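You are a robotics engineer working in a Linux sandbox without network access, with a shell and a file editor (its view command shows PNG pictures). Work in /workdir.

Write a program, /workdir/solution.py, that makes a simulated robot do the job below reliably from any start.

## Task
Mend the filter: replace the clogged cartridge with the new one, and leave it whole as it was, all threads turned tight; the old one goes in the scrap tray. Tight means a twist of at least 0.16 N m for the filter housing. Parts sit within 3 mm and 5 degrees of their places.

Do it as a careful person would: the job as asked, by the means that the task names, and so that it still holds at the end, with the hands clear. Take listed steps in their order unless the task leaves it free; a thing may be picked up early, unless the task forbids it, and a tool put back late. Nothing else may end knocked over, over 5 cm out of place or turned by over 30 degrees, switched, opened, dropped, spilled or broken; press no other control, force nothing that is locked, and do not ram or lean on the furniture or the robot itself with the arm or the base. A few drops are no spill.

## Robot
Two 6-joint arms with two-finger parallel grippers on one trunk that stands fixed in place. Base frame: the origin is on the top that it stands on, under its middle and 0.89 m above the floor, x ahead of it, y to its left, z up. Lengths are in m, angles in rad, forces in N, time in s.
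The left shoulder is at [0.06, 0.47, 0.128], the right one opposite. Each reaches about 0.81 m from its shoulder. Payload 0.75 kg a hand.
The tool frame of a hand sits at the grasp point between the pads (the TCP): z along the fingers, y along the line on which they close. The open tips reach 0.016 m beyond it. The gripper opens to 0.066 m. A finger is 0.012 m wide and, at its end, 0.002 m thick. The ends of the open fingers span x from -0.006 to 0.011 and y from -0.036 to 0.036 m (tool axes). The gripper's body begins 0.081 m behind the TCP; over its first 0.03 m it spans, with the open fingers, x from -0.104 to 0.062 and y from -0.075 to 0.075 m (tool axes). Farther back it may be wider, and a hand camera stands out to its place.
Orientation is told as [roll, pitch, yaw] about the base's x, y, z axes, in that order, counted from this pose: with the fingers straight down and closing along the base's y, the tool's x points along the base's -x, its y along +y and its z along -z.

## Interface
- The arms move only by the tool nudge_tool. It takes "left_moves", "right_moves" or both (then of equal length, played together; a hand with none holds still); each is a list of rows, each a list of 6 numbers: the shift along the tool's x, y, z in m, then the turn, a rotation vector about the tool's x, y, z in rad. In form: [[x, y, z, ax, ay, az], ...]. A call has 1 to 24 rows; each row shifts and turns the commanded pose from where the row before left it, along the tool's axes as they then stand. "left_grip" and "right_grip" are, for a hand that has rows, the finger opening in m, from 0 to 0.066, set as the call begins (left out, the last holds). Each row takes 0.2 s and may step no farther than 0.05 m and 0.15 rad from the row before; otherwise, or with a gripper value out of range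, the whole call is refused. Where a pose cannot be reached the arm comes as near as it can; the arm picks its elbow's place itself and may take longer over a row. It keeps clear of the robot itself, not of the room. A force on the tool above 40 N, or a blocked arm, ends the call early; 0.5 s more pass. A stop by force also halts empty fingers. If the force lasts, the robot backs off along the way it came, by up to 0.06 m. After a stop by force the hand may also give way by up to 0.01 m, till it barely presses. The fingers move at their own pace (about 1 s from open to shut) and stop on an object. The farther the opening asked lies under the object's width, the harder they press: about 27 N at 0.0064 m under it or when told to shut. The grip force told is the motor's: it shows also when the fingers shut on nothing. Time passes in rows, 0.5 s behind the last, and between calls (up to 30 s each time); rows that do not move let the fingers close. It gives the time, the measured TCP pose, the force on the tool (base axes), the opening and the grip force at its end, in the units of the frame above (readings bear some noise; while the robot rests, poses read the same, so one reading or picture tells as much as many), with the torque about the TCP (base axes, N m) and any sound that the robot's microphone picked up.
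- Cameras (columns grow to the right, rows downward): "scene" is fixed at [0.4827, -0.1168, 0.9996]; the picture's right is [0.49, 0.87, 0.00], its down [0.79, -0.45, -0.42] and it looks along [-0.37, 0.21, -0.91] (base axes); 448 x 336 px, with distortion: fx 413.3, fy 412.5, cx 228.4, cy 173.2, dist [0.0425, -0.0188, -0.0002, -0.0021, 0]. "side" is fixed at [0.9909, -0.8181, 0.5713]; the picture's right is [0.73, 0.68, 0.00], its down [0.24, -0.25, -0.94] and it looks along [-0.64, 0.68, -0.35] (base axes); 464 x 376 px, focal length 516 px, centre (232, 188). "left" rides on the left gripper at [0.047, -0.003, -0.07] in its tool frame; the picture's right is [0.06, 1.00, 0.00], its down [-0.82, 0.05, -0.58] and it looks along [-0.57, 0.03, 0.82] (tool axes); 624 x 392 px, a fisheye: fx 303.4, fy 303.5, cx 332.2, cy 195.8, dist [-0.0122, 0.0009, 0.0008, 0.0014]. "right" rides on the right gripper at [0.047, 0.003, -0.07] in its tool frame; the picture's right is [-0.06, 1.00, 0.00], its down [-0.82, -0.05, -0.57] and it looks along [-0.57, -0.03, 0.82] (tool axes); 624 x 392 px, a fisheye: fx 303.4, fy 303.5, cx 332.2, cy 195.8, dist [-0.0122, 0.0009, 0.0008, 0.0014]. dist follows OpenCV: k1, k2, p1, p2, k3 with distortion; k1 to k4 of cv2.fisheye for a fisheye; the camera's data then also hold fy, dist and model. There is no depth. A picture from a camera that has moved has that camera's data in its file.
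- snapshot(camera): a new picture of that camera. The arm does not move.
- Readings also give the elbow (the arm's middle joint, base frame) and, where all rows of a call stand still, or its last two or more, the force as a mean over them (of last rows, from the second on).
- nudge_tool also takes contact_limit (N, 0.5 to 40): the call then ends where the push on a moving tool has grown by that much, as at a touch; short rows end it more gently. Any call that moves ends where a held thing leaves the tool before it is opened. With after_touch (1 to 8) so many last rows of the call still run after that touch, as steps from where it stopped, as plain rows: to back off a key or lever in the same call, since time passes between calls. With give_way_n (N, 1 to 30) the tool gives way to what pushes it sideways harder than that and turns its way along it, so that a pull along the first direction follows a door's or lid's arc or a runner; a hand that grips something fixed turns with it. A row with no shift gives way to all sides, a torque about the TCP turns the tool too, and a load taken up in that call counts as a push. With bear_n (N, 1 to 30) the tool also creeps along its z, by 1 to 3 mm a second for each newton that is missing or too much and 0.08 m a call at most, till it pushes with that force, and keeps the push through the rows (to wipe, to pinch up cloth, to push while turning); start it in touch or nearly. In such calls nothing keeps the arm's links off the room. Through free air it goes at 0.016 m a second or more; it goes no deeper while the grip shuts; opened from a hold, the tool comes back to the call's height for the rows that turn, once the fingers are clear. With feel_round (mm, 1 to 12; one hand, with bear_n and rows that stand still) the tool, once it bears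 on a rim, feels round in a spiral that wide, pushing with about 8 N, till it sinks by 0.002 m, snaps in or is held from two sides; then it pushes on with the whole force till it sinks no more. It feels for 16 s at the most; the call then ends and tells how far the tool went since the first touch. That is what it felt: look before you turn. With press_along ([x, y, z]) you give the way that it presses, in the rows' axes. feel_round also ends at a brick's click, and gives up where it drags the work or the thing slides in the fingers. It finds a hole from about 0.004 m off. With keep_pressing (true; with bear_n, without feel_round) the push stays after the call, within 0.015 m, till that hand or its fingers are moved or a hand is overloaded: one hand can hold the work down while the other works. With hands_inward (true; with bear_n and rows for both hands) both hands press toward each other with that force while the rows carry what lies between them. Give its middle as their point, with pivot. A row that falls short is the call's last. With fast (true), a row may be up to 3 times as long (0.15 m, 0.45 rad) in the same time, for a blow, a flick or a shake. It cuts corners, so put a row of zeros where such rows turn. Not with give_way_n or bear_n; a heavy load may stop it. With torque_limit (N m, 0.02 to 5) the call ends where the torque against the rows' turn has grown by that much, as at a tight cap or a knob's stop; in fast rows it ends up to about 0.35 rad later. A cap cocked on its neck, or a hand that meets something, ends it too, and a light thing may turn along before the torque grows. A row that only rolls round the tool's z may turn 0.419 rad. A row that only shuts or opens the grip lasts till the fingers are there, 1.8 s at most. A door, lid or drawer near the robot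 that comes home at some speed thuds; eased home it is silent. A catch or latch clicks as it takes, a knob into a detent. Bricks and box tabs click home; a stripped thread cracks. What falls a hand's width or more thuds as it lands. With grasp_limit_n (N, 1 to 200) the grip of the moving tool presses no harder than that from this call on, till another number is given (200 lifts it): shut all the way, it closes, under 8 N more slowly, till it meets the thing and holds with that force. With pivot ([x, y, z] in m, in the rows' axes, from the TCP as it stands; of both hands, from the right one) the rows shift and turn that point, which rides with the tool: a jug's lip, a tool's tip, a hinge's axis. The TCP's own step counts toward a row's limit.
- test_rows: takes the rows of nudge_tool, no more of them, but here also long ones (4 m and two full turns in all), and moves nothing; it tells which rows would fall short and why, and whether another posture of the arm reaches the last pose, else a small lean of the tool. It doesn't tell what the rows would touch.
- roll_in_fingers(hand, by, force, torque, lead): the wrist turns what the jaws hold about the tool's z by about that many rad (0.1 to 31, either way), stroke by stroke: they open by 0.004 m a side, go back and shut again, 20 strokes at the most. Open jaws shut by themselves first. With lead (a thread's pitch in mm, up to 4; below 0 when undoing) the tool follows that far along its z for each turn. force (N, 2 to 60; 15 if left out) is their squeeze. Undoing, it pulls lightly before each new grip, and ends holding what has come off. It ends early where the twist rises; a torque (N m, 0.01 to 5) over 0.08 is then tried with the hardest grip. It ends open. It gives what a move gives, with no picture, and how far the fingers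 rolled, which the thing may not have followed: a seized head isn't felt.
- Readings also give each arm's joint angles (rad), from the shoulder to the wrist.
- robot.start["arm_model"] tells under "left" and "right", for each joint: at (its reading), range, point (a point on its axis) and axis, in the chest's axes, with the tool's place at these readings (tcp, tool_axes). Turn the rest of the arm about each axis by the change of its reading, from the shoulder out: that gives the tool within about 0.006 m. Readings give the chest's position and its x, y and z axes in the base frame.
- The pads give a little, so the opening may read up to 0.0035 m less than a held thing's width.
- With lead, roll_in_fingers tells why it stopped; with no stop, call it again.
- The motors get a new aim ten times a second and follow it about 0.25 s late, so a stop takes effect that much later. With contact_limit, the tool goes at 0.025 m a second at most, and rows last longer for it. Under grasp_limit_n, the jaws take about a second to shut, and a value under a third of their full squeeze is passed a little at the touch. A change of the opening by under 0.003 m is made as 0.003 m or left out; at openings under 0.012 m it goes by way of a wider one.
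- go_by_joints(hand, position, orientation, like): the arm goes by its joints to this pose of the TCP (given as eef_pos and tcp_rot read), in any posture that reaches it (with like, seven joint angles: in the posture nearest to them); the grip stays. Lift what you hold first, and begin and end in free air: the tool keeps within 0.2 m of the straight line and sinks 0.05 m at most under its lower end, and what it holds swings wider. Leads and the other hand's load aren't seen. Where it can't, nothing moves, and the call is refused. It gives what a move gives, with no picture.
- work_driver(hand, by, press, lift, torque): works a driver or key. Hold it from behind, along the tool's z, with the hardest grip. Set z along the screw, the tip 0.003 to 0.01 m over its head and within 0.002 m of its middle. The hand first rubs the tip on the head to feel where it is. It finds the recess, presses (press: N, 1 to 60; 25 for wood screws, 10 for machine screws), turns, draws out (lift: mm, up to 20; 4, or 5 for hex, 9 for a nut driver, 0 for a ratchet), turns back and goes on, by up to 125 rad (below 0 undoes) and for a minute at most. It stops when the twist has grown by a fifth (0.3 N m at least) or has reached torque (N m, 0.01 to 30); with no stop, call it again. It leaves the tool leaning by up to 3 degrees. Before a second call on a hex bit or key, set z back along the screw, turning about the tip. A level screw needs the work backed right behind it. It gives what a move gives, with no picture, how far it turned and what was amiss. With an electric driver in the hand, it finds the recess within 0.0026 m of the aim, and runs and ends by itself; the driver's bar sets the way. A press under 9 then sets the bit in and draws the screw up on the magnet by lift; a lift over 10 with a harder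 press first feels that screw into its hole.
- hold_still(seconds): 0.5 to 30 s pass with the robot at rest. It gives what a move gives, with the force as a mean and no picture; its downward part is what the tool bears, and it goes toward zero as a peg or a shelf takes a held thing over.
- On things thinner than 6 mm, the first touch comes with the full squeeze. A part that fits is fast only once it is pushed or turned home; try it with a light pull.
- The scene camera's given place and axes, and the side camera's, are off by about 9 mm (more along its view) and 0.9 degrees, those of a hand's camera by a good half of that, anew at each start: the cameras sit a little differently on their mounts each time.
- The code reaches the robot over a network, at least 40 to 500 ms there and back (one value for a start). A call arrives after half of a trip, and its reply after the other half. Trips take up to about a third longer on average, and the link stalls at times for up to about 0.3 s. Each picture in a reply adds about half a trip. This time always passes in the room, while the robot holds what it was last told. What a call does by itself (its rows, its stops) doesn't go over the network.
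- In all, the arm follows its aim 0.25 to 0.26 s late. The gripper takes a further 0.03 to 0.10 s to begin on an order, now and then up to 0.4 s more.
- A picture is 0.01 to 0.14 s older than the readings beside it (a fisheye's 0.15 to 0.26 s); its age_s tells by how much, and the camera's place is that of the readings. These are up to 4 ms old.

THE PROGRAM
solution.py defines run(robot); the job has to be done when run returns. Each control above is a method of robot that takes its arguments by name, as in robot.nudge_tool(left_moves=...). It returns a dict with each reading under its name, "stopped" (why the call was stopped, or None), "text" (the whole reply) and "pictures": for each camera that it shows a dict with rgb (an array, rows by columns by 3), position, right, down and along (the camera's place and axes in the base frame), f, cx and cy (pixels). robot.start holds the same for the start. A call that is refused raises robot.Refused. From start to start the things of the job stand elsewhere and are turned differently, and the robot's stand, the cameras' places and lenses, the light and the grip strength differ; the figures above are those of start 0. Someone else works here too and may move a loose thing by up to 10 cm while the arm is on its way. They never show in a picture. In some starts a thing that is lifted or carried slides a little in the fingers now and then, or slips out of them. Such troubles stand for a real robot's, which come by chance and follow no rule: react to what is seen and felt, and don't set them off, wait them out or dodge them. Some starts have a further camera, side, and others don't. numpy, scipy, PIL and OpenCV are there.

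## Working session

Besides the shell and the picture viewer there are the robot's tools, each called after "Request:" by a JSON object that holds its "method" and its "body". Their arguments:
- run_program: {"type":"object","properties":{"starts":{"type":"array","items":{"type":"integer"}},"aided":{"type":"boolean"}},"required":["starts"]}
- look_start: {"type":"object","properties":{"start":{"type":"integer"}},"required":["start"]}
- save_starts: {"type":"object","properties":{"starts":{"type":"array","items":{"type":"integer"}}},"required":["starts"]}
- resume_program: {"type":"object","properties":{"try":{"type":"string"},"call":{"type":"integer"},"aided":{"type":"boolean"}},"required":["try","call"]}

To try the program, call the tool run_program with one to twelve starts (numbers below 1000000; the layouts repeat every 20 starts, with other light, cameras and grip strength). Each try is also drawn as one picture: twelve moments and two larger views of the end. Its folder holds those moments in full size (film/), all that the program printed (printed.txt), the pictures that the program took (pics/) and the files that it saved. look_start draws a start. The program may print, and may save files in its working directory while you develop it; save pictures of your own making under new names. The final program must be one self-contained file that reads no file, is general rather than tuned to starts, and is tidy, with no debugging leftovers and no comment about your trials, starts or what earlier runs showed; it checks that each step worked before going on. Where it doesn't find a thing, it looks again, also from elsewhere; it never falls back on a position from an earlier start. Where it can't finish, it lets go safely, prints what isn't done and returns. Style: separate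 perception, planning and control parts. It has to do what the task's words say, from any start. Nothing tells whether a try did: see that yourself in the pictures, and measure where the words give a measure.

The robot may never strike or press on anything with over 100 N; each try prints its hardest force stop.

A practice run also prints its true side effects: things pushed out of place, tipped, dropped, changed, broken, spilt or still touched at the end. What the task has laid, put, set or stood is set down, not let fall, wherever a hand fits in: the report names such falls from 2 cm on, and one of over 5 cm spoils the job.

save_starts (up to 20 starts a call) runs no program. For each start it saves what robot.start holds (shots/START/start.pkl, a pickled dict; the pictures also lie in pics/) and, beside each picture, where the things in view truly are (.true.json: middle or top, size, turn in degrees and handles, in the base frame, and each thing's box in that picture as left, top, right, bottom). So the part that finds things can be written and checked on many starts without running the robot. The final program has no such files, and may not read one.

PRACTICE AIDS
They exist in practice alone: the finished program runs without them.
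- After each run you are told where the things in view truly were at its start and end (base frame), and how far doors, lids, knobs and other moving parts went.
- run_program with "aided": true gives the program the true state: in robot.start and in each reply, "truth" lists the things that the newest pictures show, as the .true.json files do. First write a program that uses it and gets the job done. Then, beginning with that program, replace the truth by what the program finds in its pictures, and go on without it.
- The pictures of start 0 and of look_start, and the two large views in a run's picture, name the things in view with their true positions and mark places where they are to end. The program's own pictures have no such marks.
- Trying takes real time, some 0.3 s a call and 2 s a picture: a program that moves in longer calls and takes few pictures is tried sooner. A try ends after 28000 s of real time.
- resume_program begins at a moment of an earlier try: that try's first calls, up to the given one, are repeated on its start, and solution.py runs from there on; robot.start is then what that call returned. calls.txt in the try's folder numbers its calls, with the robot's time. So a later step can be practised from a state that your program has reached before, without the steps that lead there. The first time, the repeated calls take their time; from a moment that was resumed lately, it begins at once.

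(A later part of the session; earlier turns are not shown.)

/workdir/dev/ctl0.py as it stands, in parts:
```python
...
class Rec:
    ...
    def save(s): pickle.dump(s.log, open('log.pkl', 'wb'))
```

View /workdir/v/m.png

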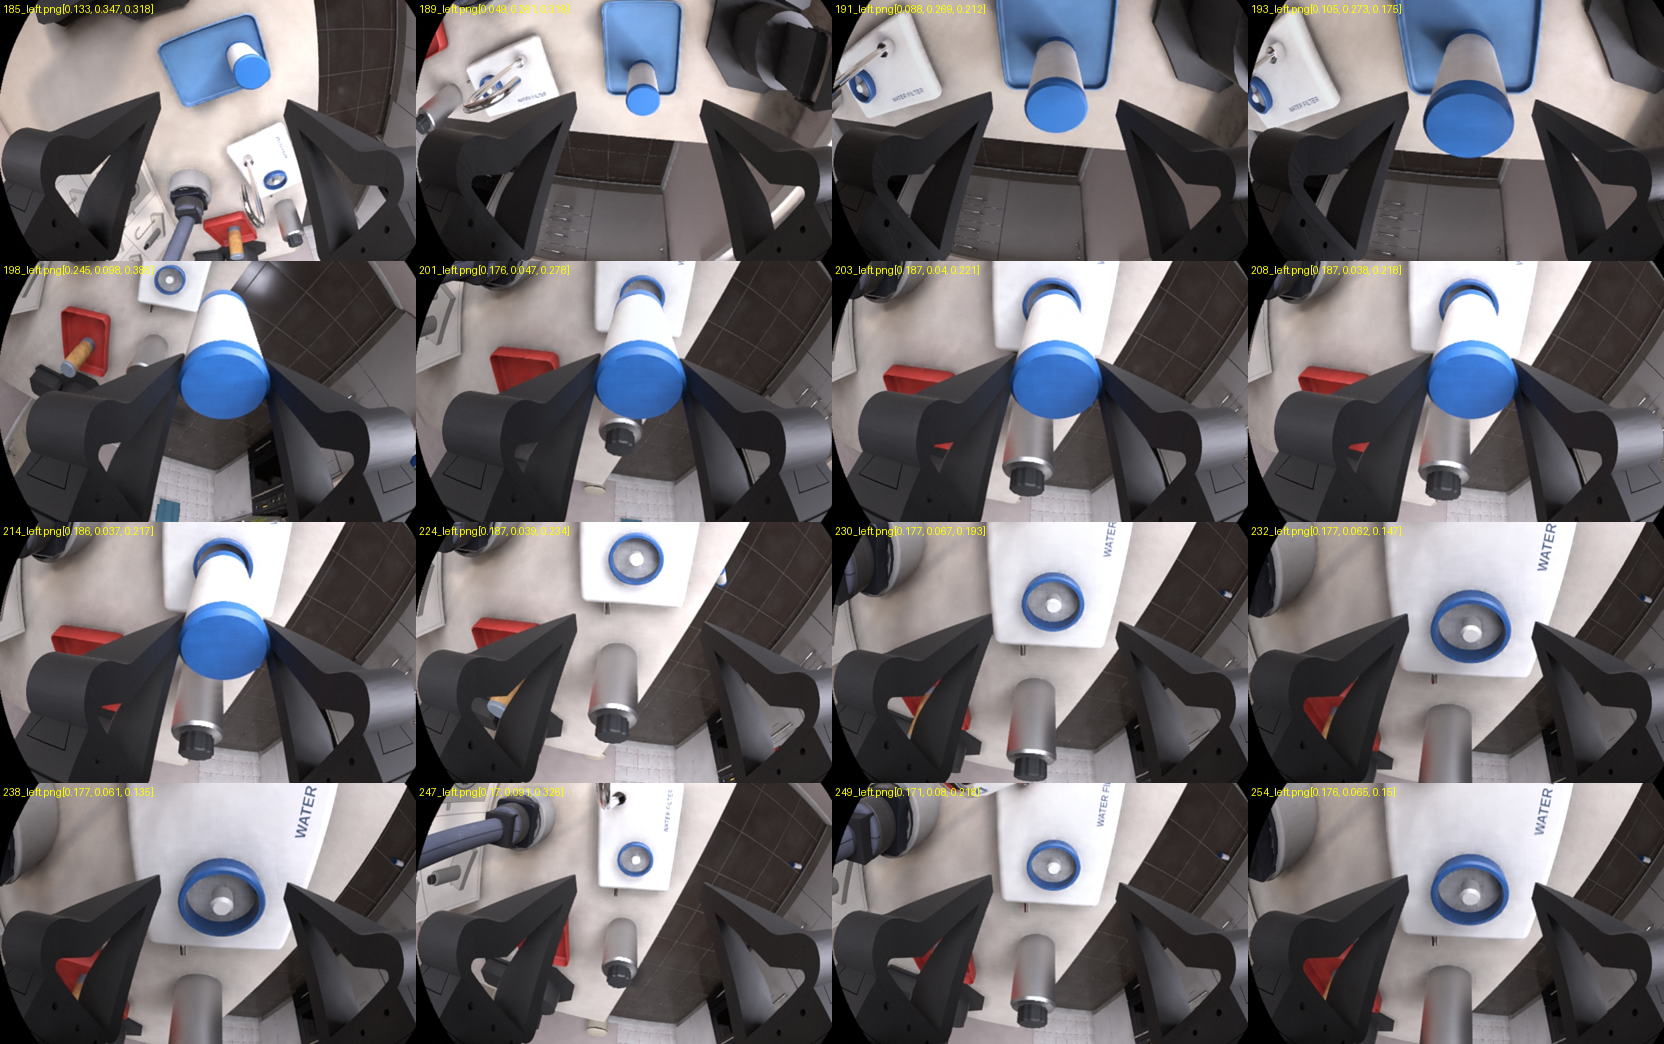

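```bash
cd /workdir; cat src/c_arm.py
```

```text
# ================================================================= control

JOINTS = [0, 1, 3, 4, 5, 6]  # the readings hold a seventh joint that this arm doesn't have
SHOULDER, WRIST = 1, [3, 4]
PLAY = np.array([0.005, 0.009, 0.007, 0.0015, 0.0025, 0.004])  # how far friction lets a joint trail its aim
OFFSET_DOUBT = np.array([0.01, 0.012, 0.015, 0.035, 0.045, 0.03])  # how far a joint may lie from its reading
WRIST_LIMIT = 2.13
STILL = [0.0] * 6
OPEN = 0.066
FAIR_FIT, GOOD_FIT = 0.33, 0.45
TRUNK_FOOT = 0.095  # what looks like a round part so near the trunk's axis is the trunk's own foot


class Trouble(Exception):
    """A step can't be finished."""


class Slipped(Trouble):
    """The held part has left the fingers."""


@dataclass(frozen=True)
class Sighting:
    """A part's pose in tool axes, and the joints' readings at which it was seen."""
    joints: np.ndarray
    pose: Pose


class Linkage:
    """Where an arm's joints put its tool, and back."""

    def __init__(self, model, chest):
        self.zero = np.array(model["at"])[JOINTS]
        self.axes = unit(np.array(model["axis"])[JOINTS])
        self.points = np.array(model["point"])[JOINTS] + chest
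        self.tcp = np.array(model["tcp"]) + chest
        self.rot = turn(turn_vector(np.transpose(model["tool_axes"])))
        self.shoulder, elbow, wrist = self.points[[1, 2, 4]]
        self.stretch = 0.975 * (np.linalg.norm(elbow - self.shoulder) + np.linalg.norm(wrist - elbow))
        self.hand = np.linalg.norm(self.tcp - wrist)

    def chain(self, joints):
        """The tool's place and axes, and how each joint shifts and turns it."""
        rot, shift, axes, points = np.eye(3), np.zeros(3), [], []
        for axis, point, angle in zip(self.axes, self.points, joints - self.zero):
            axes.append(rot @ axis)
            points.append(rot @ point + shift)
            step = turn(axes[-1] * angle)
            rot, shift = step @ rot, step @ (shift - points[-1]) + points[-1]
        tcp = rot @ self.tcp + shift
        return tcp, rot @ self.rot, np.vstack([np.cross(axes, tcp - points).T, np.transpose(axes)])

    def tool(self, joints):
        return self.chain(joints)[:2]

    def solve(self, pos, rot, joints):
        for _ in range(30):
            at, axes, slopes = self.chain(joints)
            step = np.linalg.lstsq(slopes, np.r_[pos - at, turn_vector(rot @ axes.T)], rcond=1e-3)[0]
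            joints = joints + step / max(1, np.abs(step).max() / 0.3)
            if np.abs(step).max() < 0.002:
                break
        return joints

    def bearing(self, point):
        """The yaw that points from the shoulder to a place."""
        return np.arctan2(point[1] - self.shoulder[1], point[0] - self.shoulder[0])

    def within_reach(self, pos, rot, joints):
        """The joints for a pose, with the fingers leaned outward as far as the arm needs to get there."""
        outward = turn(0.005 * np.cross(heading(self.bearing(pos)), UP))
        for _ in range(240):
            if np.linalg.norm(pos - self.hand * rot[:, 2] - self.shoulder) < self.stretch:
                joints = self.solve(pos, rot, joints)
                if joints[4] < WRIST_LIMIT:
                    return joints
            rot = outward @ rot
        raise Trouble("a place is out of reach")


class Arm:
    """One arm with its hand and camera. It learns from what the camera sees how far the joints lie from
    their readings, so all places given to it or told by it are true places in the base frame."""

    def __init__(self, robot, side):
        self.robot, self.side = robot, side
        self.linkage = Linkage(robot.start["arm_model"][side], np.array(robot.start["chest position"]))
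        self.inward = -np.sign(self.linkage.shoulder[1])
        self.offsets, self.doubt = np.zeros(6), np.diag(OFFSET_DOUBT ** 2)
        self.joints = self.linkage.zero
        self.read(robot.start)
        self.aim, self.lags = self.joints, np.array([-PLAY, PLAY])
        view, (pos, rot) = View(robot.start["pictures"][side]), self.pose()
        self.given_mount = self.mount = (view.origin - pos) @ rot, view.axes @ rot
        self.seating, self.drags = 0.5, []
        self.shape = self.held = None

    # ---- readings

    def read(self, reply):
        rot = Rotation.from_euler("xyz", reply[self.side + "_tcp_rot"]).as_matrix() @ FINGERS_DOWN
        joints = np.array(reply[self.side + "_joint angles"])[JOINTS]
        joints = self.linkage.solve(np.array(reply[self.side + "_eef_pos"]), rot, joints)
        self.doubt = self.doubt + np.diag(OFFSET_DOUBT ** 2) * 0.1 * np.abs(joints - self.joints)[:5].max()
        self.joints, self.gap = joints, reply[self.side + "_finger_gap"]
        self.torque = np.array(reply[self.side + "_ft_torque"]) @ rot[:, 2]

    def pose(self):
        return self.linkage.tool(self.joints + self.offsets)

    def load(self):
        """Where the held part is."""
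        return self.held.out_of(*self.pose())

    def foot(self):
        """Where the held part's lower end is."""
        return self.load().below(self.shape.length)

    def doubts(self):
        """How far the tool's lean and its height may be off."""
        slopes = self.linkage.chain(self.joints)[2]
        spread = np.sqrt(np.diag(slopes @ self.doubt @ slopes.T))
        return spread[3:5].max(), spread[2]

    # ---- moving

    def send(self, rows, grip=None, **options):
        """Play rows; tell why they were stopped, or None."""
        if grip is not None:
            options[self.side + "_grip"] = float(grip)
        for first in range(0, len(rows), 24):
            self.reply = self.robot.nudge_tool(**{self.side + "_moves": rows[first:first + 24]}, **options)
            self.read(self.reply)
            stopped = self.reply["stopped"] or ("out of reach" if "out of reach" in self.reply["text"] else None)
            if stopped:
                self.aim = self.joints
            if self.held and (self.gap < 0.03 or "left the tool" in str(stopped)):
                raise Slipped(f"the {self.shape.name} has slipped out of the fingers")
            if stopped:
                return stopped
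        return None

    def follow(self, path, free=True, **options):
        """Take the joints' readings along a path, each joint led by the lag that it has in the way it goes.
        In free air the lags are learnt, and a stop is a trouble; else tell why it was stopped, or None."""
        start, lag, ways, rows = self.joints, self.aim - self.joints, np.zeros(6, int), []
        at, along = self.linkage.tool(self.aim)
        for before, joints in zip([start] + path, path):
            ways = np.where(np.abs(joints - before) > 0.0008 / len(path), np.int32(np.sign(joints - before)), ways)
            self.aim = joints + np.choose(ways + 1, [self.lags[0], lag, self.lags[1]])
            to, turned = self.linkage.tool(self.aim)
            row = np.r_[(to - at) @ along, turn_vector(along.T @ turned)]
            parts = int(max(np.linalg.norm(row[:3]) / 0.048, np.linalg.norm(row[3:]) / 0.145)) + 1
            rows += [(row / parts).tolist()] * parts
            at, along = to, turned
        stopped = self.send(rows + [STILL] * 2, **options)
        if free and stopped:
            raise Trouble(f"the {self.side} arm was stopped: {stopped}")
        if free:
            self.learn_lags(ways, np.abs(self.joints - start)[:5].max())
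        return stopped

    def learn_lags(self, ways, travel):
        for joint in np.flatnonzero(ways):
            way, lags = int(ways[joint] > 0), self.lags[:, joint]
            miss = self.aim[joint] - self.joints[joint] - lags[way]
            lags[way] += 0.8 * miss
            width = (lags[way] - lags[1 - way] - miss * min(0.8, travel / 0.3)) * ways[joint]
            lags[1 - way] = lags[way] - ways[joint] * np.clip(width, PLAY[joint], 3 * PLAY[joint])

    def go(self, pos, rot, pace=0.035, **options):
        """Move the tool straight to a pose."""
        start, axes = self.pose()
        way, twist, path = pos - start, turn_vector(rot @ axes.T), [self.joints + self.offsets]
        count = int(np.ceil(1.5 * max(np.linalg.norm(way) / pace, np.linalg.norm(twist) / 0.09))) + 2
        for share in np.arange(1, count + 1) / count:
            share = share ** 2 * (3 - 2 * share)
            path.append(self.linkage.within_reach(start + share * way, turn(share * twist) @ axes, path[-1]))
        return self.follow([joints - self.offsets for joints in path[1:]], **options)

    def settle(self, pos, rot, within, pace=0.035):
        """Move the tool to a pose through free air, and again while it falls short."""
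        for _ in range(3):
            self.go(pos, rot, pace)
            if np.linalg.norm(self.pose()[0] - pos) < within:
                return

    def swing(self, joints, angles, **options):
        """Turn some joints a little, while friction holds the others."""
        step = np.zeros(6)
        step[joints] = angles
        count = int(np.abs(step).max() / 0.01) + 2
        return self.follow([self.joints + step * (i + 1) / count for i in range(count)], **options)

    def slopes(self, point):
        """How each joint shifts a point that rides with the tool."""
        pos, _, slopes = self.linkage.chain(self.joints + self.offsets)
        return slopes[:3] + np.cross(slopes[3:].T, point - pos).T

    def landing(self, point, height):
        """Where a point that rides with the tool comes to a height if only the shoulder turns."""
        arc = self.slopes(point)[:, SHOULDER]
        return point + arc * (height - point[2]) / arc[2]

    def trim(self, point, target, within):
        """Bring a point that rides with the tool over a target, with the wrist, which has the least play."""
        for _ in range(4):
            miss = (target - point())[:2]
            if np.linalg.norm(miss) < within:
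                return
            self.swing(WRIST, np.clip(np.linalg.solve(self.slopes(point())[:2, WRIST], miss), -0.03, 0.03))

    def dip(self, point, height):
        """Lower a point that rides with the tool to a height or onto what is there, with the shoulder alone."""
        self.swing(SHOULDER, (height - point[2]) / self.slopes(point)[2, SHOULDER], free=False)

    def roll(self, angle, pace=0.3):
        """Turn the tool about its own z; above 0 tightens."""
        count = int(abs(angle) / pace) + 1
        self.aim = self.aim + np.eye(6)[5] * angle * np.sign(self.linkage.axes[5] @ self.linkage.rot[:, 2])
        self.send([[0.0, 0.0, 0.0, 0.0, 0.0, angle / count]] * count + [STILL] * 2)
        if not self.held:
            self.drags.append(abs(self.torque))

    def twist(self):
        """How hard the hand tightens what it holds, without the wrist's own friction."""
        return -self.torque - np.median(self.drags)

    def grip(self, opening):
        self.shape = self.held = None
        self.send([STILL], opening)

    def carrying(self, foot):
        """The tool's pose that holds its part upright with the lower end at a place. The hand faces away from
        the shoulder; with a part held crosswise it needs more room, and faces ahead."""
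        rot = tool_axes(self.linkage.bearing(foot) if self.held.axis[2] < -0.75 else 0.0)
        tilt = np.cross(rot @ self.held.axis, UP)
        rot = turn(unit(tilt + 1e-9) * np.arccos(np.clip(rot[2] @ self.held.axis, -1, 1))) @ rot
        return foot - rot @ self.held.below(self.shape.length), rot

    # ---- looking

    def look(self):
        """A new picture of the hand's camera, with the fingers left out."""
        picture = self.robot.snapshot(camera=self.side)["pictures"][self.side]
        view, (origin, axes) = View(picture), self.given_mount
        rot = turn(turn_vector(view.axes.T @ axes))
        self.joints = self.linkage.solve(view.origin - rot @ origin, rot, self.joints)
        if self.seating < 0.8 and self.gap > 0.055:
            *mount, seating = seat_camera(View(picture, origin, axes), self.gap)
            if seating > self.seating:
                self.mount, self.seating = mount, seating
        pos, rot = self.pose()
        view = View(picture, pos + rot @ self.mount[0], self.mount[1] @ rot.T)
        hide_fingers(view, pos + finger_outlines(self.gap) @ rot.T)
        return view

    def sight(self, view, shape, top, reach, height_doubt=0.002):
        """Find a standing part within reach of where its top is expected in the newest view, or None."""
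        lean_doubt, own_height_doubt = self.doubts()
        found = search(view, shape, Pose(top, UP), reach, lean_doubt + 0.01, own_height_doubt + height_doubt)
        if found.support < GOOD_FIT or level_distance(found.top, np.zeros(3)) < TRUNK_FOOT:
            return None
        return Sighting(self.joints, found.into(*self.pose()))

    def place(self, sighting, height=None, offsets=None):
        """Where a sighted part is; if its height is known, where the line of sight meets that."""
        pos, rot = self.linkage.tool(sighting.joints + (self.offsets if offsets is None else offsets))
        pose, eye = sighting.pose.out_of(pos, rot), pos + rot @ self.mount[0]
        if height is None:
            return pose
        return replace(pose, top=eye + (pose.top - eye) * (height - eye[2]) / (pose.top[2] - eye[2]))

    def learn(self, misfit, noise):
        """Change the joints' offsets so that misfit(offsets) shrinks, unless it is too great to believe."""
        miss = misfit(self.offsets)
        slopes = np.transpose([(misfit(self.offsets + 1e-4 * e) - miss) / 1e-4 for e in np.eye(6)])
        weight = np.linalg.inv(slopes @ self.doubt @ slopes.T + noise ** 2 * np.eye(len(miss)))
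        if miss @ weight @ miss < 16:
            gain = self.doubt @ slopes.T @ weight
            self.offsets, self.doubt = self.offsets - gain @ miss, self.doubt - gain @ slopes @ self.doubt

    def learn_from(self, sighting, shape, height, earlier=None):
        """Learn from a part that stands upright, at a known height, and has not moved since an earlier sighting."""
        distance = np.linalg.norm(sighting.pose.top - self.mount[0])
        if shape.body and sighting.pose.support > 0.65:
            self.learn(lambda offsets: self.place(sighting, None, offsets).axis[:2], 0.005 + 0.06 * distance)
        self.learn(lambda offsets: self.place(sighting, None, offsets).top[2:] - height, 0.2 * distance ** 2)
        if earlier:
            self.learn(lambda offsets: (self.place(sighting, height, offsets).top
                                        - self.place(earlier, height, offsets).top)[:2], 0.001)
```

```bash
cd /workdir; sed -n 330,620p solution.py; cat dev/tail.py
```

```text
def likely_tops(view, shape, guess, reach, count):
    places = grid(guess.top, reach, 0.002 if reach < 0.05 else 0.003)
    return best_places(contrast(view, shape.head, Pose(places, guess.axis), 0.003), places, count, 0.01)


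def search(view, shape, guess, reach, lean_doubt, height_doubt=0.02):
    """The pose of the shape that fits the picture best, with its top within about reach of the guess."""
    leans = unit(grid(guess.axis, 1.5 * lean_doubt, 0.025).reshape(-1, 3))
    poses = [fit_contours(view, shape, guess, lean_doubt, height_doubt)]
    for place in likely_tops(view, shape, guess, reach, 4):
        depths = 1 + np.linspace(-1, 1, 13) * min(0.15, height_doubt / np.linalg.norm(place - view.origin))
        near = view.origin + (grid(place, 0.004, 0.001) - view.origin) * depths[:, None, None, None]
        for top in best_places(contrast(view, shape.head, Pose(near, guess.axis), 0.001), near, 2, 0.01):
            poses.append(fit_contours(view, shape, Pose(top, guess.axis), lean_doubt, height_doubt))
            if shape.body and poses[-1].support < 0.75:
                axis = max(leans, key=lambda lean: contrast(view, shape.contours, Pose(top, lean), 0.0015))
                poses.append(fit_contours(view, shape, Pose(top, axis), lean_doubt, height_doubt))
        if best_fit(poses).support > 0.65:
            break
    return fit_contours(view, shape, best_fit(poses), lean_doubt, height_doubt)


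def search_in_fingers(view, shape, pos, rot):
    """The pose that fits best for a part that has slid or tipped between the fingers of a tool at (pos, rot)."""
    tops = grid([0.0, 0.0, 0.0], 0.014, 0.001).reshape(-1, 3)[:, [0, 2, 1]] @ rot.T + pos
    guesses = []
    for tilt in np.arange(-0.7, 0.71, 0.05):
        axis = rot @ [np.sin(tilt), 0, -np.cos(tilt)]
        scores = contrast(view, shape.contours, Pose(tops, axis), 0.001)
        guesses.append(Pose(tops[np.argmax(scores)], axis, support=scores.max()))
    guesses.sort(key=lambda guess: -guess.support)
    return best_fit(fit_contours(view, shape, guess, 0.04, 0.004) for guess in guesses[:6])


def search_lying(view, shape, middles):
    """The pose that fits best for a part that lies on its side, with its middle over one of some places."""
    shape, guesses = LYING[shape], []
    for yaw in np.arange(0, 2 * np.pi, 0.2):
        tops = middles.reshape(-1, 3) * [1, 1, 0] + (shape.radius + 0.003) * UP + shape.length / 2 * heading(yaw)
        scores = contrast(view, shape.head, Pose(tops, heading(yaw)), 0.004)
        guesses.append(Pose(tops[np.argmax(scores)], heading(yaw), support=scores.max()))
    guesses.sort(key=lambda guess: -guess.support)
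    found = best_fit(search(view, shape, guess, 0.004, 0.08, 0.01) for guess in guesses[:6])
    both_ways = found, Pose(found.below(shape.length - 0.007), -found.axis)
    return best_fit([found] + [fit_contours(view, shape, guess, 0.15) for guess in both_ways])


# ---- the hand's own fingers

FINGER_OUTLINE = np.array([[0.012, 0.007, 0.0012], [0.0092, 0, 0.016], [-0.0012, 0, 0.016], [-0.0042, 0, -0.0036]])


def finger_outlines(gap):
    """Both fingertips as the hand's camera sees them, in tool axes: back, end and inner edge."""
    return np.array([(FINGER_OUTLINE + [0, gap / 2, 0]) * [1, side, 1] for side in (-1, 1)])


def hide_fingers(view, outlines):
    for back, corner, heel, inner in view.project(outlines):
        beyond = corner + unit(back - corner) * 600
        view.cover([beyond, corner, heel, heel + unit(inner - heel) * 600, beyond + [0, 600]], 3)


def seat_camera(view, gap):
    """Where the fingertips show that a hand's camera really sits: its place and axes, like the view's in
    tool axes, and how well the worst edges agree with them."""
    corners = finger_outlines(gap)
    points = corners[:, :-1, None] + np.linspace(0.15, 0.85, 10)[:, None] * np.diff(corners, axis=1)[:, :, None]
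    normals = unit(np.diff(view.project(corners), axis=1)[..., ::-1] * [1, -1]) * np.array([1, -1])[:, None, None]
    points, normals = points.reshape(-1, 3), np.repeat(normals.reshape(-1, 2), 10, axis=0)
    shifts = grid(np.zeros(3), 0.014, 0.001) + np.arange(-0.016, 0.017, 0.002)[:, None, None, None] * UP
    pixels, layer = view.project(points[::3] - shifts.reshape(-1, 1, 3)), view.layers["dark"]
    step = view.sample(layer, pixels - 3 * normals[::3]) - view.sample(layer, pixels + 3 * normals[::3])
    seat = np.r_[shifts.reshape(-1, 3)[np.argmax((step / (np.abs(step) + 25)).sum(-1))], 0, 0, 0]

    def seen_from(change):
        return view.project((points - view.origin - change[:3]) @ turn(change[3:]) + view.origin)

    def misses(change):
        return np.r_[((seen_from(change) - found) * normals).sum(-1) * (strength > 8), change[3:] * [200, 200, 40]]

    for reach in (5, 3, 2):
        pixels = seen_from(seat)
        offsets, strength = view.edges("dark", 1, pixels, normals, reach)
        found = pixels + offsets[:, None] * normals
        seat = least_squares(misses, seat, loss="soft_l1", f_scale=0.7, x_scale=0.001).x
    agrees = (np.abs(misses(seat)[:-3]) < 1.2) & (strength > 8)
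    return view.origin + seat[:3], view.axes @ turn(seat[3:]).T, np.sort(agrees.reshape(6, -1).mean(-1))[:2].mean()


# ---- the counter, seen from above

CELL = 0.004
COUNTER = grid([0.16, 0.0, 0.0], 0.48, CELL)[60:-60]
SCRAP_TRAY = ("red", (0.17, 0.13), 0.02)  # colour, size and mean height
SPARES_TRAY = ("blue", (0.16, 0.12), 0.006)


def from_above(view, height):
    """Masks over COUNTER, at a height, of what a picture shows there."""
    pixels = view.project(COUNTER + height * UP)
    rgb, shown = view.sample(view.rgb, pixels) + 5, view.shows(pixels)
    light = shown & (rgb.min(-1) > 0.65 * rgb.max(-1)) & (rgb.max(-1) > 90)
    rgb /= np.median(rgb[light], axis=0) if light.any() else 255
    r, g, b = cv2.split(rgb)
    level = cv2.GaussianBlur(np.log(g), (0, 0), 0.6)
    rough = np.abs(level - cv2.medianBlur(level, 5)) + np.hypot(*np.gradient(level))
    return {"shown": shown,
            "red": shown & (r > 1.8 * g) & (r > 0.25),
            "blue": shown & (b > 1.5 * r) & (b - r > 0.2),
            "bare": shown & (rgb.min(-1) > 0.72 * rgb.max(-1)) & (g > 0.55) & (rough < 0.06)}


def find_tray(views, colour, size, height):
    """The middle of a tray's floor, or None where the pictures don't show enough of it."""
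    votes = np.zeros(COUNTER.shape[:2], np.float32)
    for view in views:
        masks = from_above(view, height)
        votes += masks[colour] * 1.0 - masks["bare"]
    votes, patch, fits = np.clip(votes, -1, 1), grid(np.zeros(3), 0.13, CELL), []
    for yaw in np.arange(0, np.pi, 0.1):
        beyond = (np.abs(patch @ turn(yaw * UP))[..., :2] - np.array(size) / 2).max(-1)
        inside = np.float32(beyond < 0)
        scores = cv2.filter2D(votes, -1, inside / inside.sum(), borderType=cv2.BORDER_CONSTANT)
        fits.append((scores.max(), COUNTER.reshape(-1, 3)[np.argmax(scores)]))
    score, middle = max(fits, key=lambda fit: fit[0])
    return middle if score > 0.4 else None


def room_on_counter(views):
    """For each place of COUNTER, how far the pictures show bare counter all round it."""
    bare = np.any([from_above(view, 0.0)["bare"] for view in views], axis=0)
    return cv2.distanceTransform(np.pad(np.uint8(bare), 1), cv2.DIST_L2, 5)[1:-1, 1:-1] * CELL



# ================================================================= control

JOINTS = [0, 1, 3, 4, 5, 6]  # the readings hold a seventh joint that this arm doesn't have
SHOULDER, WRIST = 1, [3, 4]
PLAY = np.array([0.005, 0.009, 0.007, 0.0015, 0.0025, 0.004])  # how far friction lets a joint trail its aim
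OFFSET_DOUBT = np.array([0.01, 0.012, 0.015, 0.035, 0.045, 0.03])  # how far a joint may lie from its reading
WRIST_LIMIT = 2.13
STILL = [0.0] * 6
OPEN = 0.066
FAIR_FIT, GOOD_FIT = 0.33, 0.45
TRUNK_FOOT = 0.095  # what looks like a round part so near the trunk's axis is the trunk's own foot


class Trouble(Exception):
    """A step can't be finished."""


class Slipped(Trouble):
    """The held part has left the fingers."""


@dataclass(frozen=True)
class Sighting:
    """A part's pose in tool axes, and the joints' readings at which it was seen."""
    joints: np.ndarray
    pose: Pose


class Linkage:
    """Where an arm's joints put its tool, and back."""

    def __init__(self, model, chest):
        self.zero = np.array(model["at"])[JOINTS]
        self.axes = unit(np.array(model["axis"])[JOINTS])
        self.points = np.array(model["point"])[JOINTS] + chest
        self.tcp = np.array(model["tcp"]) + chest
        self.rot = turn(turn_vector(np.transpose(model["tool_axes"])))
        self.shoulder, elbow, wrist = self.points[[1, 2, 4]]
        self.stretch = 0.975 * (np.linalg.norm(elbow - self.shoulder) + np.linalg.norm(wrist - elbow))
        self.hand = np.linalg.norm(self.tcp - wrist)

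    def chain(self, joints):
        """The tool's place and axes, and how each joint shifts and turns it."""
        rot, shift, axes, points = np.eye(3), np.zeros(3), [], []
        for axis, point, angle in zip(self.axes, self.points, joints - self.zero):
            axes.append(rot @ axis)
            points.append(rot @ point + shift)
            step = turn(axes[-1] * angle)
            rot, shift = step @ rot, step @ (shift - points[-1]) + points[-1]
        tcp = rot @ self.tcp + shift
        return tcp, rot @ self.rot, np.vstack([np.cross(axes, tcp - points).T, np.transpose(axes)])

    def tool(self, joints):
        return self.chain(joints)[:2]

    def solve(self, pos, rot, joints):
        for _ in range(30):
            at, axes, slopes = self.chain(joints)
            step = np.linalg.lstsq(slopes, np.r_[pos - at, turn_vector(rot @ axes.T)], rcond=1e-3)[0]
            joints = joints + step / max(1, np.abs(step).max() / 0.3)
            if np.abs(step).max() < 0.002:
                break
        return joints

    def bearing(self, point):
        """The yaw that points from the shoulder to a place."""
        return np.arctan2(point[1] - self.shoulder[1], point[0] - self.shoulder[0])

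    def within_reach(self, pos, rot, joints):
        """The joints for a pose, with the fingers leaned outward as far as the arm needs to get there."""
        outward = turn(0.005 * np.cross(heading(self.bearing(pos)), UP))
        for _ in range(240):
            if np.linalg.norm(pos - self.hand * rot[:, 2] - self.shoulder) < self.stretch:
                joints = self.solve(pos, rot, joints)
                if joints[4] < WRIST_LIMIT:
                    return joints
            rot = outward @ rot
        raise Trouble("a place is out of reach")


class Arm:
    """One arm with its hand and camera. It learns from what the camera sees how far the joints lie from
    their readings, so all places given to it or told by it are true places in the base frame."""

    def __init__(self, robot, side):
        self.robot, self.side = robot, side
        self.linkage = Linkage(robot.start["arm_model"][side], np.array(robot.start["chest position"]))
        self.inward = -np.sign(self.linkage.shoulder[1])
        self.offsets, self.doubt = np.zeros(6), np.diag(OFFSET_DOUBT ** 2)
        self.joints = self.linkage.zero
        self.read(robot.start)
        self.aim, self.lags = self.joints, np.array([-PLAY, PLAY])
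        view, (pos, rot) = View(robot.start["pictures"][side]), self.pose()
        self.given_mount = self.mount = (view.origin - pos) @ rot, view.axes @ rot
        self.seating, self.drags = 0.5, []
        self.shape = self.held = None

    # ---- readings

    def read(self, reply):
        rot = Rotation.from_euler("xyz", reply[self.side + "_tcp_rot"]).as_matrix() @ FINGERS_DOWN
        joints = np.array(reply[self.side + "_joint angles"])[JOINTS]
        joints = self.linkage.solve(np.array(reply[self.side + "_eef_pos"]), rot, joints)
        self.doubt = self.doubt + np.diag(OFFSET_DOUBT ** 2) * 0.1 * np.abs(joints - self.joints)[:5].max()
        self.joints, self.gap = joints, reply[self.side + "_finger_gap"]
        self.torque = np.array(reply[self.side + "_ft_torque"]) @ rot[:, 2]

    def pose(self):
        return self.linkage.tool(self.joints + self.offsets)

    def load(self):
        """Where the held part is."""
        return self.held.out_of(*self.pose())

    def foot(self):
        """Where the held part's lower end is."""
        return self.load().below(self.shape.length)

    def doubts(self):
        """How far the tool's lean and its height may be off."""
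        slopes = self.linkage.chain(self.joints)[2]
        spread = np.sqrt(np.diag(slopes @ self.doubt @ slopes.T))
        return spread[3:5].max(), spread[2]

    # ---- moving

    def send(self, rows, grip=None, **options):
        """Play rows; tell why they were stopped, or None."""
        if grip is not None:
            options[self.side + "_grip"] = float(grip)
        for first in range(0, len(rows), 24):
            self.reply = self.robot.nudge_tool(**{self.side + "_moves": rows[first:first + 24]}, **options)
            self.read(self.reply)
            stopped = self.reply["stopped"] or ("out of reach" if "out of reach" in self.reply["text"] else None)
            if stopped:
                self.aim = self.joints
            if self.held and (self.gap < 0.03 or "left the tool" in str(stopped)):
                raise Slipped(f"the {self.shape.name} has slipped out of the fingers")
            if stopped:
                return stopped
        return None

    def follow(self, path, free=True, **options):
        """Take the joints' readings along a path, each joint led by the lag that it has in the way it goes.
        In free air the lags are learnt, and a stop is a trouble; else tell why it was stopped, or None."""
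        start, lag, ways, rows = self.joints, self.aim - self.joints, np.zeros(6, int), []
        at, along = self.linkage.tool(self.aim)
        for before, joints in zip([start] + path, path):
            ways = np.where(np.abs(joints - before) > 0.0008 / len(path), np.int32(np.sign(joints - before)), ways)
            self.aim = joints + np.choose(ways + 1, [self.lags[0], lag, self.lags[1]])
            to, turned = self.linkage.tool(self.aim)
            row = np.r_[(to - at) @ along, turn_vector(along.T @ turned)]
            parts = int(max(np.linalg.norm(row[:3]) / 0.048, np.linalg.norm(row[3:]) / 0.145)) + 1
            rows += [(row / parts).tolist()] * parts


# ---------------------------------------------------------------- development recorder (not in the final file)
import pickle, sys, traceback
np.set_printoptions(precision=4, suppress=True, linewidth=250)
_LOG, _PICS, _STATE = [], [], dict(truth={}, calls=0, t=0, pic=-1)
_MOVES = []
_NAMES = {"housing": "filter housing", "new cartridge": "new cartridge", "clogged cartridge": "clogged cartridge"}
def note(*a): _LOG.append(" ".join(str(x) for x in a))
def _mm(v): return np.round(np.asarray(v) * 1000, 1).tolist()
class _Robot:
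    def __init__(s, r): s.r, s.start, s.Refused = r, r.start, r.Refused
    def __getattr__(s, name):
        def call(**kw):
            rep = getattr(s.r, name)(**kw); _STATE["calls"] += 1; _STATE["t"] = rep.get("t", _STATE["t"])
            if name == "snapshot":
                _STATE["pic"] += 1
                _STATE["truth"] = {t["name"]: t for t in rep.get("truth") or []}
                _PICS.append(dict(cam=kw["camera"], pic={k: v for k, v in rep["pictures"][kw["camera"]].items() if k != "rgb"},
                                  png=cv2.imencode(".jpg", rep["pictures"][kw["camera"]]["rgb"], [1, 97])[1], truth=_STATE["truth"], fits=[], call=_STATE["calls"]))
            return rep
        return call
_send0 = Arm.send
def _send(s, rows, grip=None, **o):
    q0, a1 = s.joints, s.aim
    try: r = _send0(s, rows, grip, **o)
    except Slipped as e: note(f"#{_STATE['calls']} t{_STATE['t']} SLIP", e, _mm(s.pose()[0]), s.reply["text"].replace("\n", " | ")[:0], s.reply["stopped"], [l for l in s.reply["text"].split("\n") if "sound" in l]); raise
    _MOVES.append(dict(side=s.side, q0=q0, aim=a1, q1=s.joints, n=len(rows), o=o, grip=grip, stop=r, held=s.held is not None, lags=s.lags.copy(), ft=np.r_[s.reply[s.side + "_ft_force"], s.reply[s.side + "_ft_torque"]], J=s.linkage.chain(s.joints)[2], call=_STATE["calls"]))
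    p, R = s.pose(); rep = s.reply
    extra = [l for l in rep["text"].split("\n") if l and not l.startswith(("left_", "right_", "chest", "t:", "truth"))]
    who = [f.name for f in traceback.extract_stack()[:-1] if not f.name.startswith(("_", "<", "run", "main", "follow", "swing", "settle"))][-3:]
    note(f"#{_STATE['calls']} t{rep['t']:.0f} {s.side[0]} {'/'.join(who)} n{len(rows)}", grip if grip is not None else "", {k: v for k, v in o.items() if k != 'press_along'} or "", "p", _mm(p), *(("foot", _mm(s.foot())) if s.held else ("gap", _mm(s.gap))), "Fz", rep[s.side + "_ft_force"][2], "Tz %.2f" % s.torque, ("STOP " + r[:110]) if r else "", [l[:150] for l in extra if l != r and not l.startswith("stopped")][1:] or "")
    return r
Arm.send = _send
_search0 = search
def search(view, shape, guess, reach, *a):
    f = _search0(view, shape, guess, reach, *a)
    if shape in LYING.values(): return f
    t = _STATE["truth"].get(_NAMES.get(shape.name)); s = ""
    if t: s = "T %s tilt %s yaw %s err %s" % (t["centre"], t["tilt"], t["yaw"], _mm(f.below(shape.length / 2) - t["centre"] if shape.body and shape is not HOUSING else f.top - shape.length / 2 * UP - t["centre"]))
    note(f"   pic{_STATE['pic']} fit {shape.name} r{reach} sup {f.support:.2f} top", _mm(f.top), "d", _mm(f.top - guess.top), "ax", np.round(np.degrees(f.axis[:2]), 1), s)
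    _PICS[-1]["fits"].append(dict(shape=shape.name, pose=(f.top, f.axis, f.spin, f.support), guess=(guess.top, guess.axis), reach=reach, args=a, origin=view.origin, axes=view.axes, clear=np.packbits(view.clear > 0)))
    return f
_look0 = Arm.look
def _look(s):
    old = s.seating; v = _look0(s)
    if s.seating != old: note("   seat", s.side, "%.2f" % s.seating, _mm(s.mount[0] - s.given_mount[0]))
    _PICS[-1].update(tool=s.pose(), gap=s.gap, joints=s.joints, offsets=s.offsets, mount=s.mount, held=s.held and (s.held.top, s.held.axis))
    return v
Arm.look = _look
_learn0 = Arm.learn_from
def _learn(s, *a, **k):
    _learn0(s, *a, **k); note("      offs", np.round(s.offsets * 1000).astype(int).tolist(), "doubt", np.round(np.degrees(s.doubts()[0]), 1), _mm(s.doubts()[1]))
Arm.learn_from = _learn
def _step(name):
    f = getattr(Job, name)
    def _g(s, *a, **k):
        note("=====", name, "call", _STATE["calls"]); return f(s, *a, **k)
    setattr(Job, name, _g)
for _n in ("survey", "unscrew", "park_housing", "scrap_old", "fit_new", "refit_housing", "screw_on"): _step(_n)
_free0 = Job.free_hands
def _free(s):
    note("!!!!! TROUBLE", sys.exc_info()[1]); print("trouble at call", _STATE["calls"], sys.exc_info()[1]); return _free0(s)
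Job.free_hands = _free
_tray0 = find_tray
def find_tray(views, colour, *a):
    t = _tray0(views, colour, *a); T = _STATE["truth"].get("scrap tray" if colour == "red" else "blue saucer tray")
    note("   tray", colour, len(views), None if t is None else _mm(t), T and T["centre"]); return t
_sif0 = search_in_fingers
def search_in_fingers(view, shape, pos, rot):
    f = _sif0(view, shape, pos, rot); note(f"   in fingers sup {f.support:.2f} top", _mm(f.top), "ax", np.round(np.degrees(f.axis[:2]), 1)); return f
_way0 = way_to_neck
def way_to_neck(arm, foot):
    w = _way0(arm, foot); h, c = _STATE["truth"].get("filter housing"), _STATE["truth"].get("new cartridge")
    note("   WAY", None if w is None else _mm(w), "housing", h and (h["centre"], h["tilt"]), "cartridge", c and (c["centre"], c["tilt"])); return w
_sl0 = search_lying
def search_lying(view, shape, middles):
    f = _sl0(view, shape, middles); t = _STATE["truth"].get(_NAMES.get(shape.name))
    fl = fit_contours(view, LYING[shape], Pose(f.below(0.0978), -f.axis), 0.08, 0.01)
    note(f"   pic{_STATE['pic']} lying {shape.name} sup {f.support:.2f} flipped {fl.support:.2f} top", _mm(f.top), "axis", f.axis.round(2), t and (t["centre"], t["tilt"], "err", _mm(f.below(shape.length / 2) - t["centre"])))
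    _PICS[-1]["fits"].append(dict(shape="lying " + shape.name, pose=(f.top, f.axis, f.spin, f.support), origin=view.origin, axes=view.axes, clear=np.packbits(view.clear > 0)))
    return f
_run0 = run
def run(robot):
    try: _run0(_Robot(robot))
    except Exception: traceback.print_exc(limit=-3, file=sys.stdout)
    print("calls", _STATE["calls"], "pics", len(_PICS), "t", _STATE["t"])
    open("trace.txt", "w").write("\n".join(_LOG) + "\n"); pickle.dump(_PICS, open("pics.pkl", "wb")); pickle.dump(_MOVES, open("moves.pkl", "wb"))
```

```bash
cd /workdir; cp solution.py dev/solution_030.py; cat > dev/peek.py <<'E'
def run(robot):
    s = robot.start
    print(s["stopped"], [l for l in s["text"].split("\n") if not l.startswith(("right_", "chest", "truth", "left_elbow", "left_joint"))])
    for cam in ("left", "side"):
        r = robot.snapshot(camera=cam)
        print([(t["name"], t["centre"], t.get("tilt")) for t in r.get("truth", []) if t["name"] in ("new cartridge", "water filter base")])
E
cp dev/peek.py solution.py
```

```text
(no output)
```

Request:
{"method": "resume_program", "body": {"try": "030_start110", "call": 185, "aided": true}}

```text
start 110: the program ran to its end; ended at 329 s after 2 calls; force stops 0; side effects: wf new is still touched; picture: runs/031_start110/film.png
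truly, at the start (base frame, m): water filter base middle [0.184, 0.032, 0.098], turned 106.0 degrees; new cartridge middle [0.161, 0.271, 0.057], turned 97.0 degrees; filter housing middle [0.197, -0.012, 0.093], turned 106.0 degrees; scrap top [0.058, -0.241, 0.004], turned 100.0 degrees; blue saucer tray middle [0.123, 0.266, 0.006], turned 97.0 degrees; scrap tray middle [0.058, -0.241, 0.015], turned 100.0 degrees
truly, at the end (base frame, m): water filter base middle [0.184, 0.032, 0.098], turned 106.0 degrees; new cartridge middle [0.198, -0.015, 0.08], turned 23.0 degrees; filter housing middle [0.228, -0.176, 0.068], turned -147.0 degrees; clogged cartridge middle [0.064, -0.252, 0.057], turned 122.0 degrees; scrap top [0.058, -0.241, 0.004], turned 100.0 degrees; scrap tray middle [0.058, -0.241, 0.015], turned 100.0 degrees; blue saucer tray middle [0.123, 0.266, 0.006], turned 97.0 degrees; water filter leaflet middle [-0.184, 0.008, 0.133], turned 82.0 degrees
None ['t: 328.8', 'left_eef_pos: [0.2005, -0.0133, 0.1337]', 'left_tcp_rot: [-0.033, -0.038, -1.314]', 'left_ft_force: [-0.7, 1.5, 0.6]', 'left_mean force: [-0.74, 1.44, 0.74]', 'left_ft_torque: [-0.08, 0.1, 0.01]', 'left_finger_gap: 0.0397', 'left_grasp_force: 32.7', "left joints allow a turn about the tool's z of: [2.967, -2.967]"]
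[('water filter base', [0.184, 0.032, 0.098], 0), ('new cartridge', [0.198, -0.015, 0.08], 4)]
[('water filter base', [0.184, 0.032, 0.098], 0), ('new cartridge', [0.198, -0.015, 0.08], 4)]
```

Request:
{"method": "resume_program", "body": {"try": "030_start110", "call": 186, "aided": true}}

```text
start 110: the program ran to its end; ended at 332 s after 2 calls; force stops 0; side effects: wf new is still touched; picture: runs/032_start110/film.png
truly, at the start (base frame, m): water filter base middle [0.184, 0.032, 0.098], turned 106.0 degrees; new cartridge middle [0.161, 0.271, 0.057], turned 97.0 degrees; filter housing middle [0.197, -0.012, 0.093], turned 106.0 degrees; scrap top [0.058, -0.241, 0.004], turned 100.0 degrees; blue saucer tray middle [0.123, 0.266, 0.006], turned 97.0 degrees; scrap tray middle [0.058, -0.241, 0.015], turned 100.0 degrees
truly, at the end (base frame, m): water filter base middle [0.184, 0.032, 0.098], turned 106.0 degrees; new cartridge middle [0.198, -0.015, 0.078], turned 23.0 degrees; filter housing middle [0.228, -0.176, 0.068], turned -147.0 degrees; clogged cartridge middle [0.064, -0.252, 0.057], turned 122.0 degrees; scrap top [0.058, -0.241, 0.004], turned 100.0 degrees; scrap tray middle [0.058, -0.241, 0.015], turned 100.0 degrees; blue saucer tray middle [0.123, 0.266, 0.006], turned 97.0 degrees; water filter leaflet middle [-0.184, 0.008, 0.133], turned 82.0 degrees
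None ['t: 331.1', 'left_eef_pos: [0.2001, -0.0118, 0.132]', 'left_tcp_rot: [-0.03, -0.096, -1.314]', 'left_ft_force: [1.9, -8.4, 5.8]', 'left_mean force: [1.86, -8.41, 5.88]', 'left_ft_torque: [0.28, 0.21, 0.08]', 'left_finger_gap: 0.0397', 'left_grasp_force: 32.7', "left joints allow a turn about the tool's z of: [2.967, -2.967]"]
[('water filter base', [0.184, 0.032, 0.098], 0), ('new cartridge', [0.198, -0.015, 0.078], 3)]
[('water filter base', [0.184, 0.032, 0.098], 0), ('new cartridge', [0.198, -0.015, 0.078], 3)]
```

Request:
{"method": "resume_program", "body": {"try": "030_start110", "call": 187, "aided": true}}

```text
start 110: the program ran to its end; ended at 333 s after 2 calls; force stops 0; side effects: wf new is still touched; picture: runs/033_start110/film.png
truly, at the start (base frame, m): water filter base middle [0.184, 0.032, 0.098], turned 106.0 degrees; new cartridge middle [0.161, 0.271, 0.057], turned 97.0 degrees; filter housing middle [0.197, -0.012, 0.093], turned 106.0 degrees; scrap top [0.058, -0.241, 0.004], turned 100.0 degrees; blue saucer tray middle [0.123, 0.266, 0.006], turned 97.0 degrees; scrap tray middle [0.058, -0.241, 0.015], turned 100.0 degrees
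truly, at the end (base frame, m): water filter base middle [0.184, 0.032, 0.098], turned 106.0 degrees; new cartridge middle [0.205, -0.013, 0.082], turned 27.0 degrees; filter housing middle [0.228, -0.176, 0.068], turned -147.0 degrees; clogged cartridge middle [0.064, -0.252, 0.057], turned 122.0 degrees; scrap top [0.058, -0.241, 0.004], turned 100.0 degrees; scrap tray middle [0.058, -0.241, 0.015], turned 100.0 degrees; blue saucer tray middle [0.123, 0.266, 0.006], turned 97.0 degrees; water filter leaflet middle [-0.184, 0.008, 0.133], turned 82.0 degrees
None ['t: 332.1', 'left_eef_pos: [0.2013, -0.0121, 0.1313]', 'left_tcp_rot: [-0.024, -0.1, -1.316]', 'left_ft_force: [1.3, -6.0, 1.4]', 'left_mean force: [1.16, -5.47, 1.71]', 'left_ft_torque: [0.1, 0.05, 0.08]', 'left_finger_gap: 0.0657', 'left_grasp_force: 0.0', "left joints allow a turn about the tool's z of: [2.967, -2.967]"]
[('water filter base', [0.184, 0.032, 0.098], 0), ('new cartridge', [0.205, -0.013, 0.082], 9)]
[('water filter base', [0.184, 0.032, 0.098], 0), ('new cartridge', [0.205, -0.013, 0.082], 9)]
```

Request:
{"method": "resume_program", "body": {"try": "030_start110", "call": 184, "aided": true}}

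```text
start 110: the program ran to its end; ended at 327 s after 2 calls; force stops 0; side effects: wf new is still touched; picture: runs/034_start110/film.png
truly, at the start (base frame, m): water filter base middle [0.184, 0.032, 0.098], turned 106.0 degrees; new cartridge middle [0.161, 0.271, 0.057], turned 97.0 degrees; filter housing middle [0.197, -0.012, 0.093], turned 106.0 degrees; scrap top [0.058, -0.241, 0.004], turned 100.0 degrees; blue saucer tray middle [0.123, 0.266, 0.006], turned 97.0 degrees; scrap tray middle [0.058, -0.241, 0.015], turned 100.0 degrees
truly, at the end (base frame, m): water filter base middle [0.184, 0.032, 0.098], turned 106.0 degrees; new cartridge middle [0.199, -0.017, 0.097], turned 23.0 degrees; filter housing middle [0.228, -0.176, 0.068], turned -147.0 degrees; clogged cartridge middle [0.064, -0.252, 0.057], turned 122.0 degrees; scrap top [0.058, -0.241, 0.004], turned 100.0 degrees; scrap tray middle [0.058, -0.241, 0.015], turned 100.0 degrees; blue saucer tray middle [0.123, 0.266, 0.006], turned 97.0 degrees; water filter leaflet middle [-0.184, 0.008, 0.133], turned 82.0 degrees
None ['t: 326.8', 'left_eef_pos: [0.2008, -0.0132, 0.1513]', 'left_tcp_rot: [-0.033, -0.073, -1.314]', 'left_ft_force: [1.0, -4.2, 1.5]', 'left_mean force: [0.99, -4.31, 1.55]', 'left_ft_torque: [0.1, 0.0, 0.08]', 'left_finger_gap: 0.0397', 'left_grasp_force: 32.7', "left joints allow a turn about the tool's z of: [2.967, -2.967]"]
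[('water filter base', [0.184, 0.032, 0.098], 0), ('new cartridge', [0.199, -0.017, 0.097], 2)]
[('water filter base', [0.184, 0.032, 0.098], 0), ('new cartridge', [0.199, -0.017, 0.097], 2)]
```

```bash
cd /workdir; ls runs/033_start110/pics; python - <<'E'
from PIL import Image, ImageDraw
import glob,json
im=Image.new('RGB',(624*2,392*2))
for i,r in enumerate(['034','031','032','033']):
    f=sorted(glob.glob(f'runs/{r}_start110/pics/*_left.png'))[-1]
    a=Image.open(f); d=ImageDraw.Draw(a); d.text((3,3),f,fill='yellow'); im.paste(a,(i%2*624,i//2*392))
im.save('v/m.png')
E
```

```text
225_left.json
225_left.png
226_side.json
226_side.png
```

View /workdir/v/m.png

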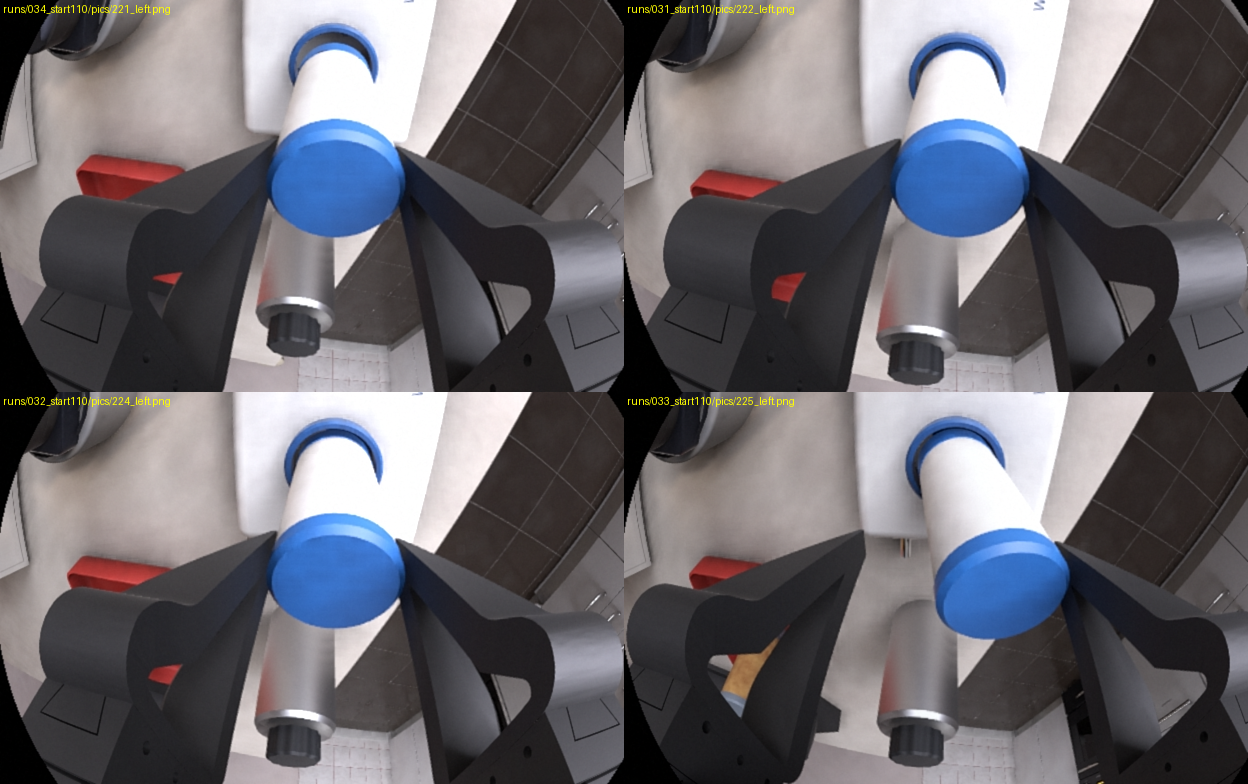

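```bash
cd /workdir; cat > solution.py <<'E'
def run(robot):
    Z = [0.0]*6
    def tell(tag, r):
        s = robot.snapshot(camera="left")
        print(tag, r["left_eef_pos"], r["left_finger_gap"], r["left_ft_force"], [(t["centre"], t.get("tilt"), t.get("yaw")) for t in s.get("truth", []) if t["name"] in ("new cartridge",)])
    tell("hold", robot.hold_still(seconds=2))
    for k in range(4): tell("-y", robot.nudge_tool(left_moves=[[0,-0.002,0,0,0,0]]*2+[Z]*2))
    for k in range(4): tell("+y", robot.nudge_tool(left_moves=[[0,0.002,0,0,0,0]]*2+[Z]*2))
    tell("shut", robot.nudge_tool(left_moves=[Z], left_grip=0))
    tell("open", robot.nudge_tool(left_moves=[Z], left_grip=0.066))
    tell("up", robot.nudge_tool(left_moves=[[0,0,-0.01,0,0,0]]*4+[Z]*2))
E
```

```text
(no output)
```

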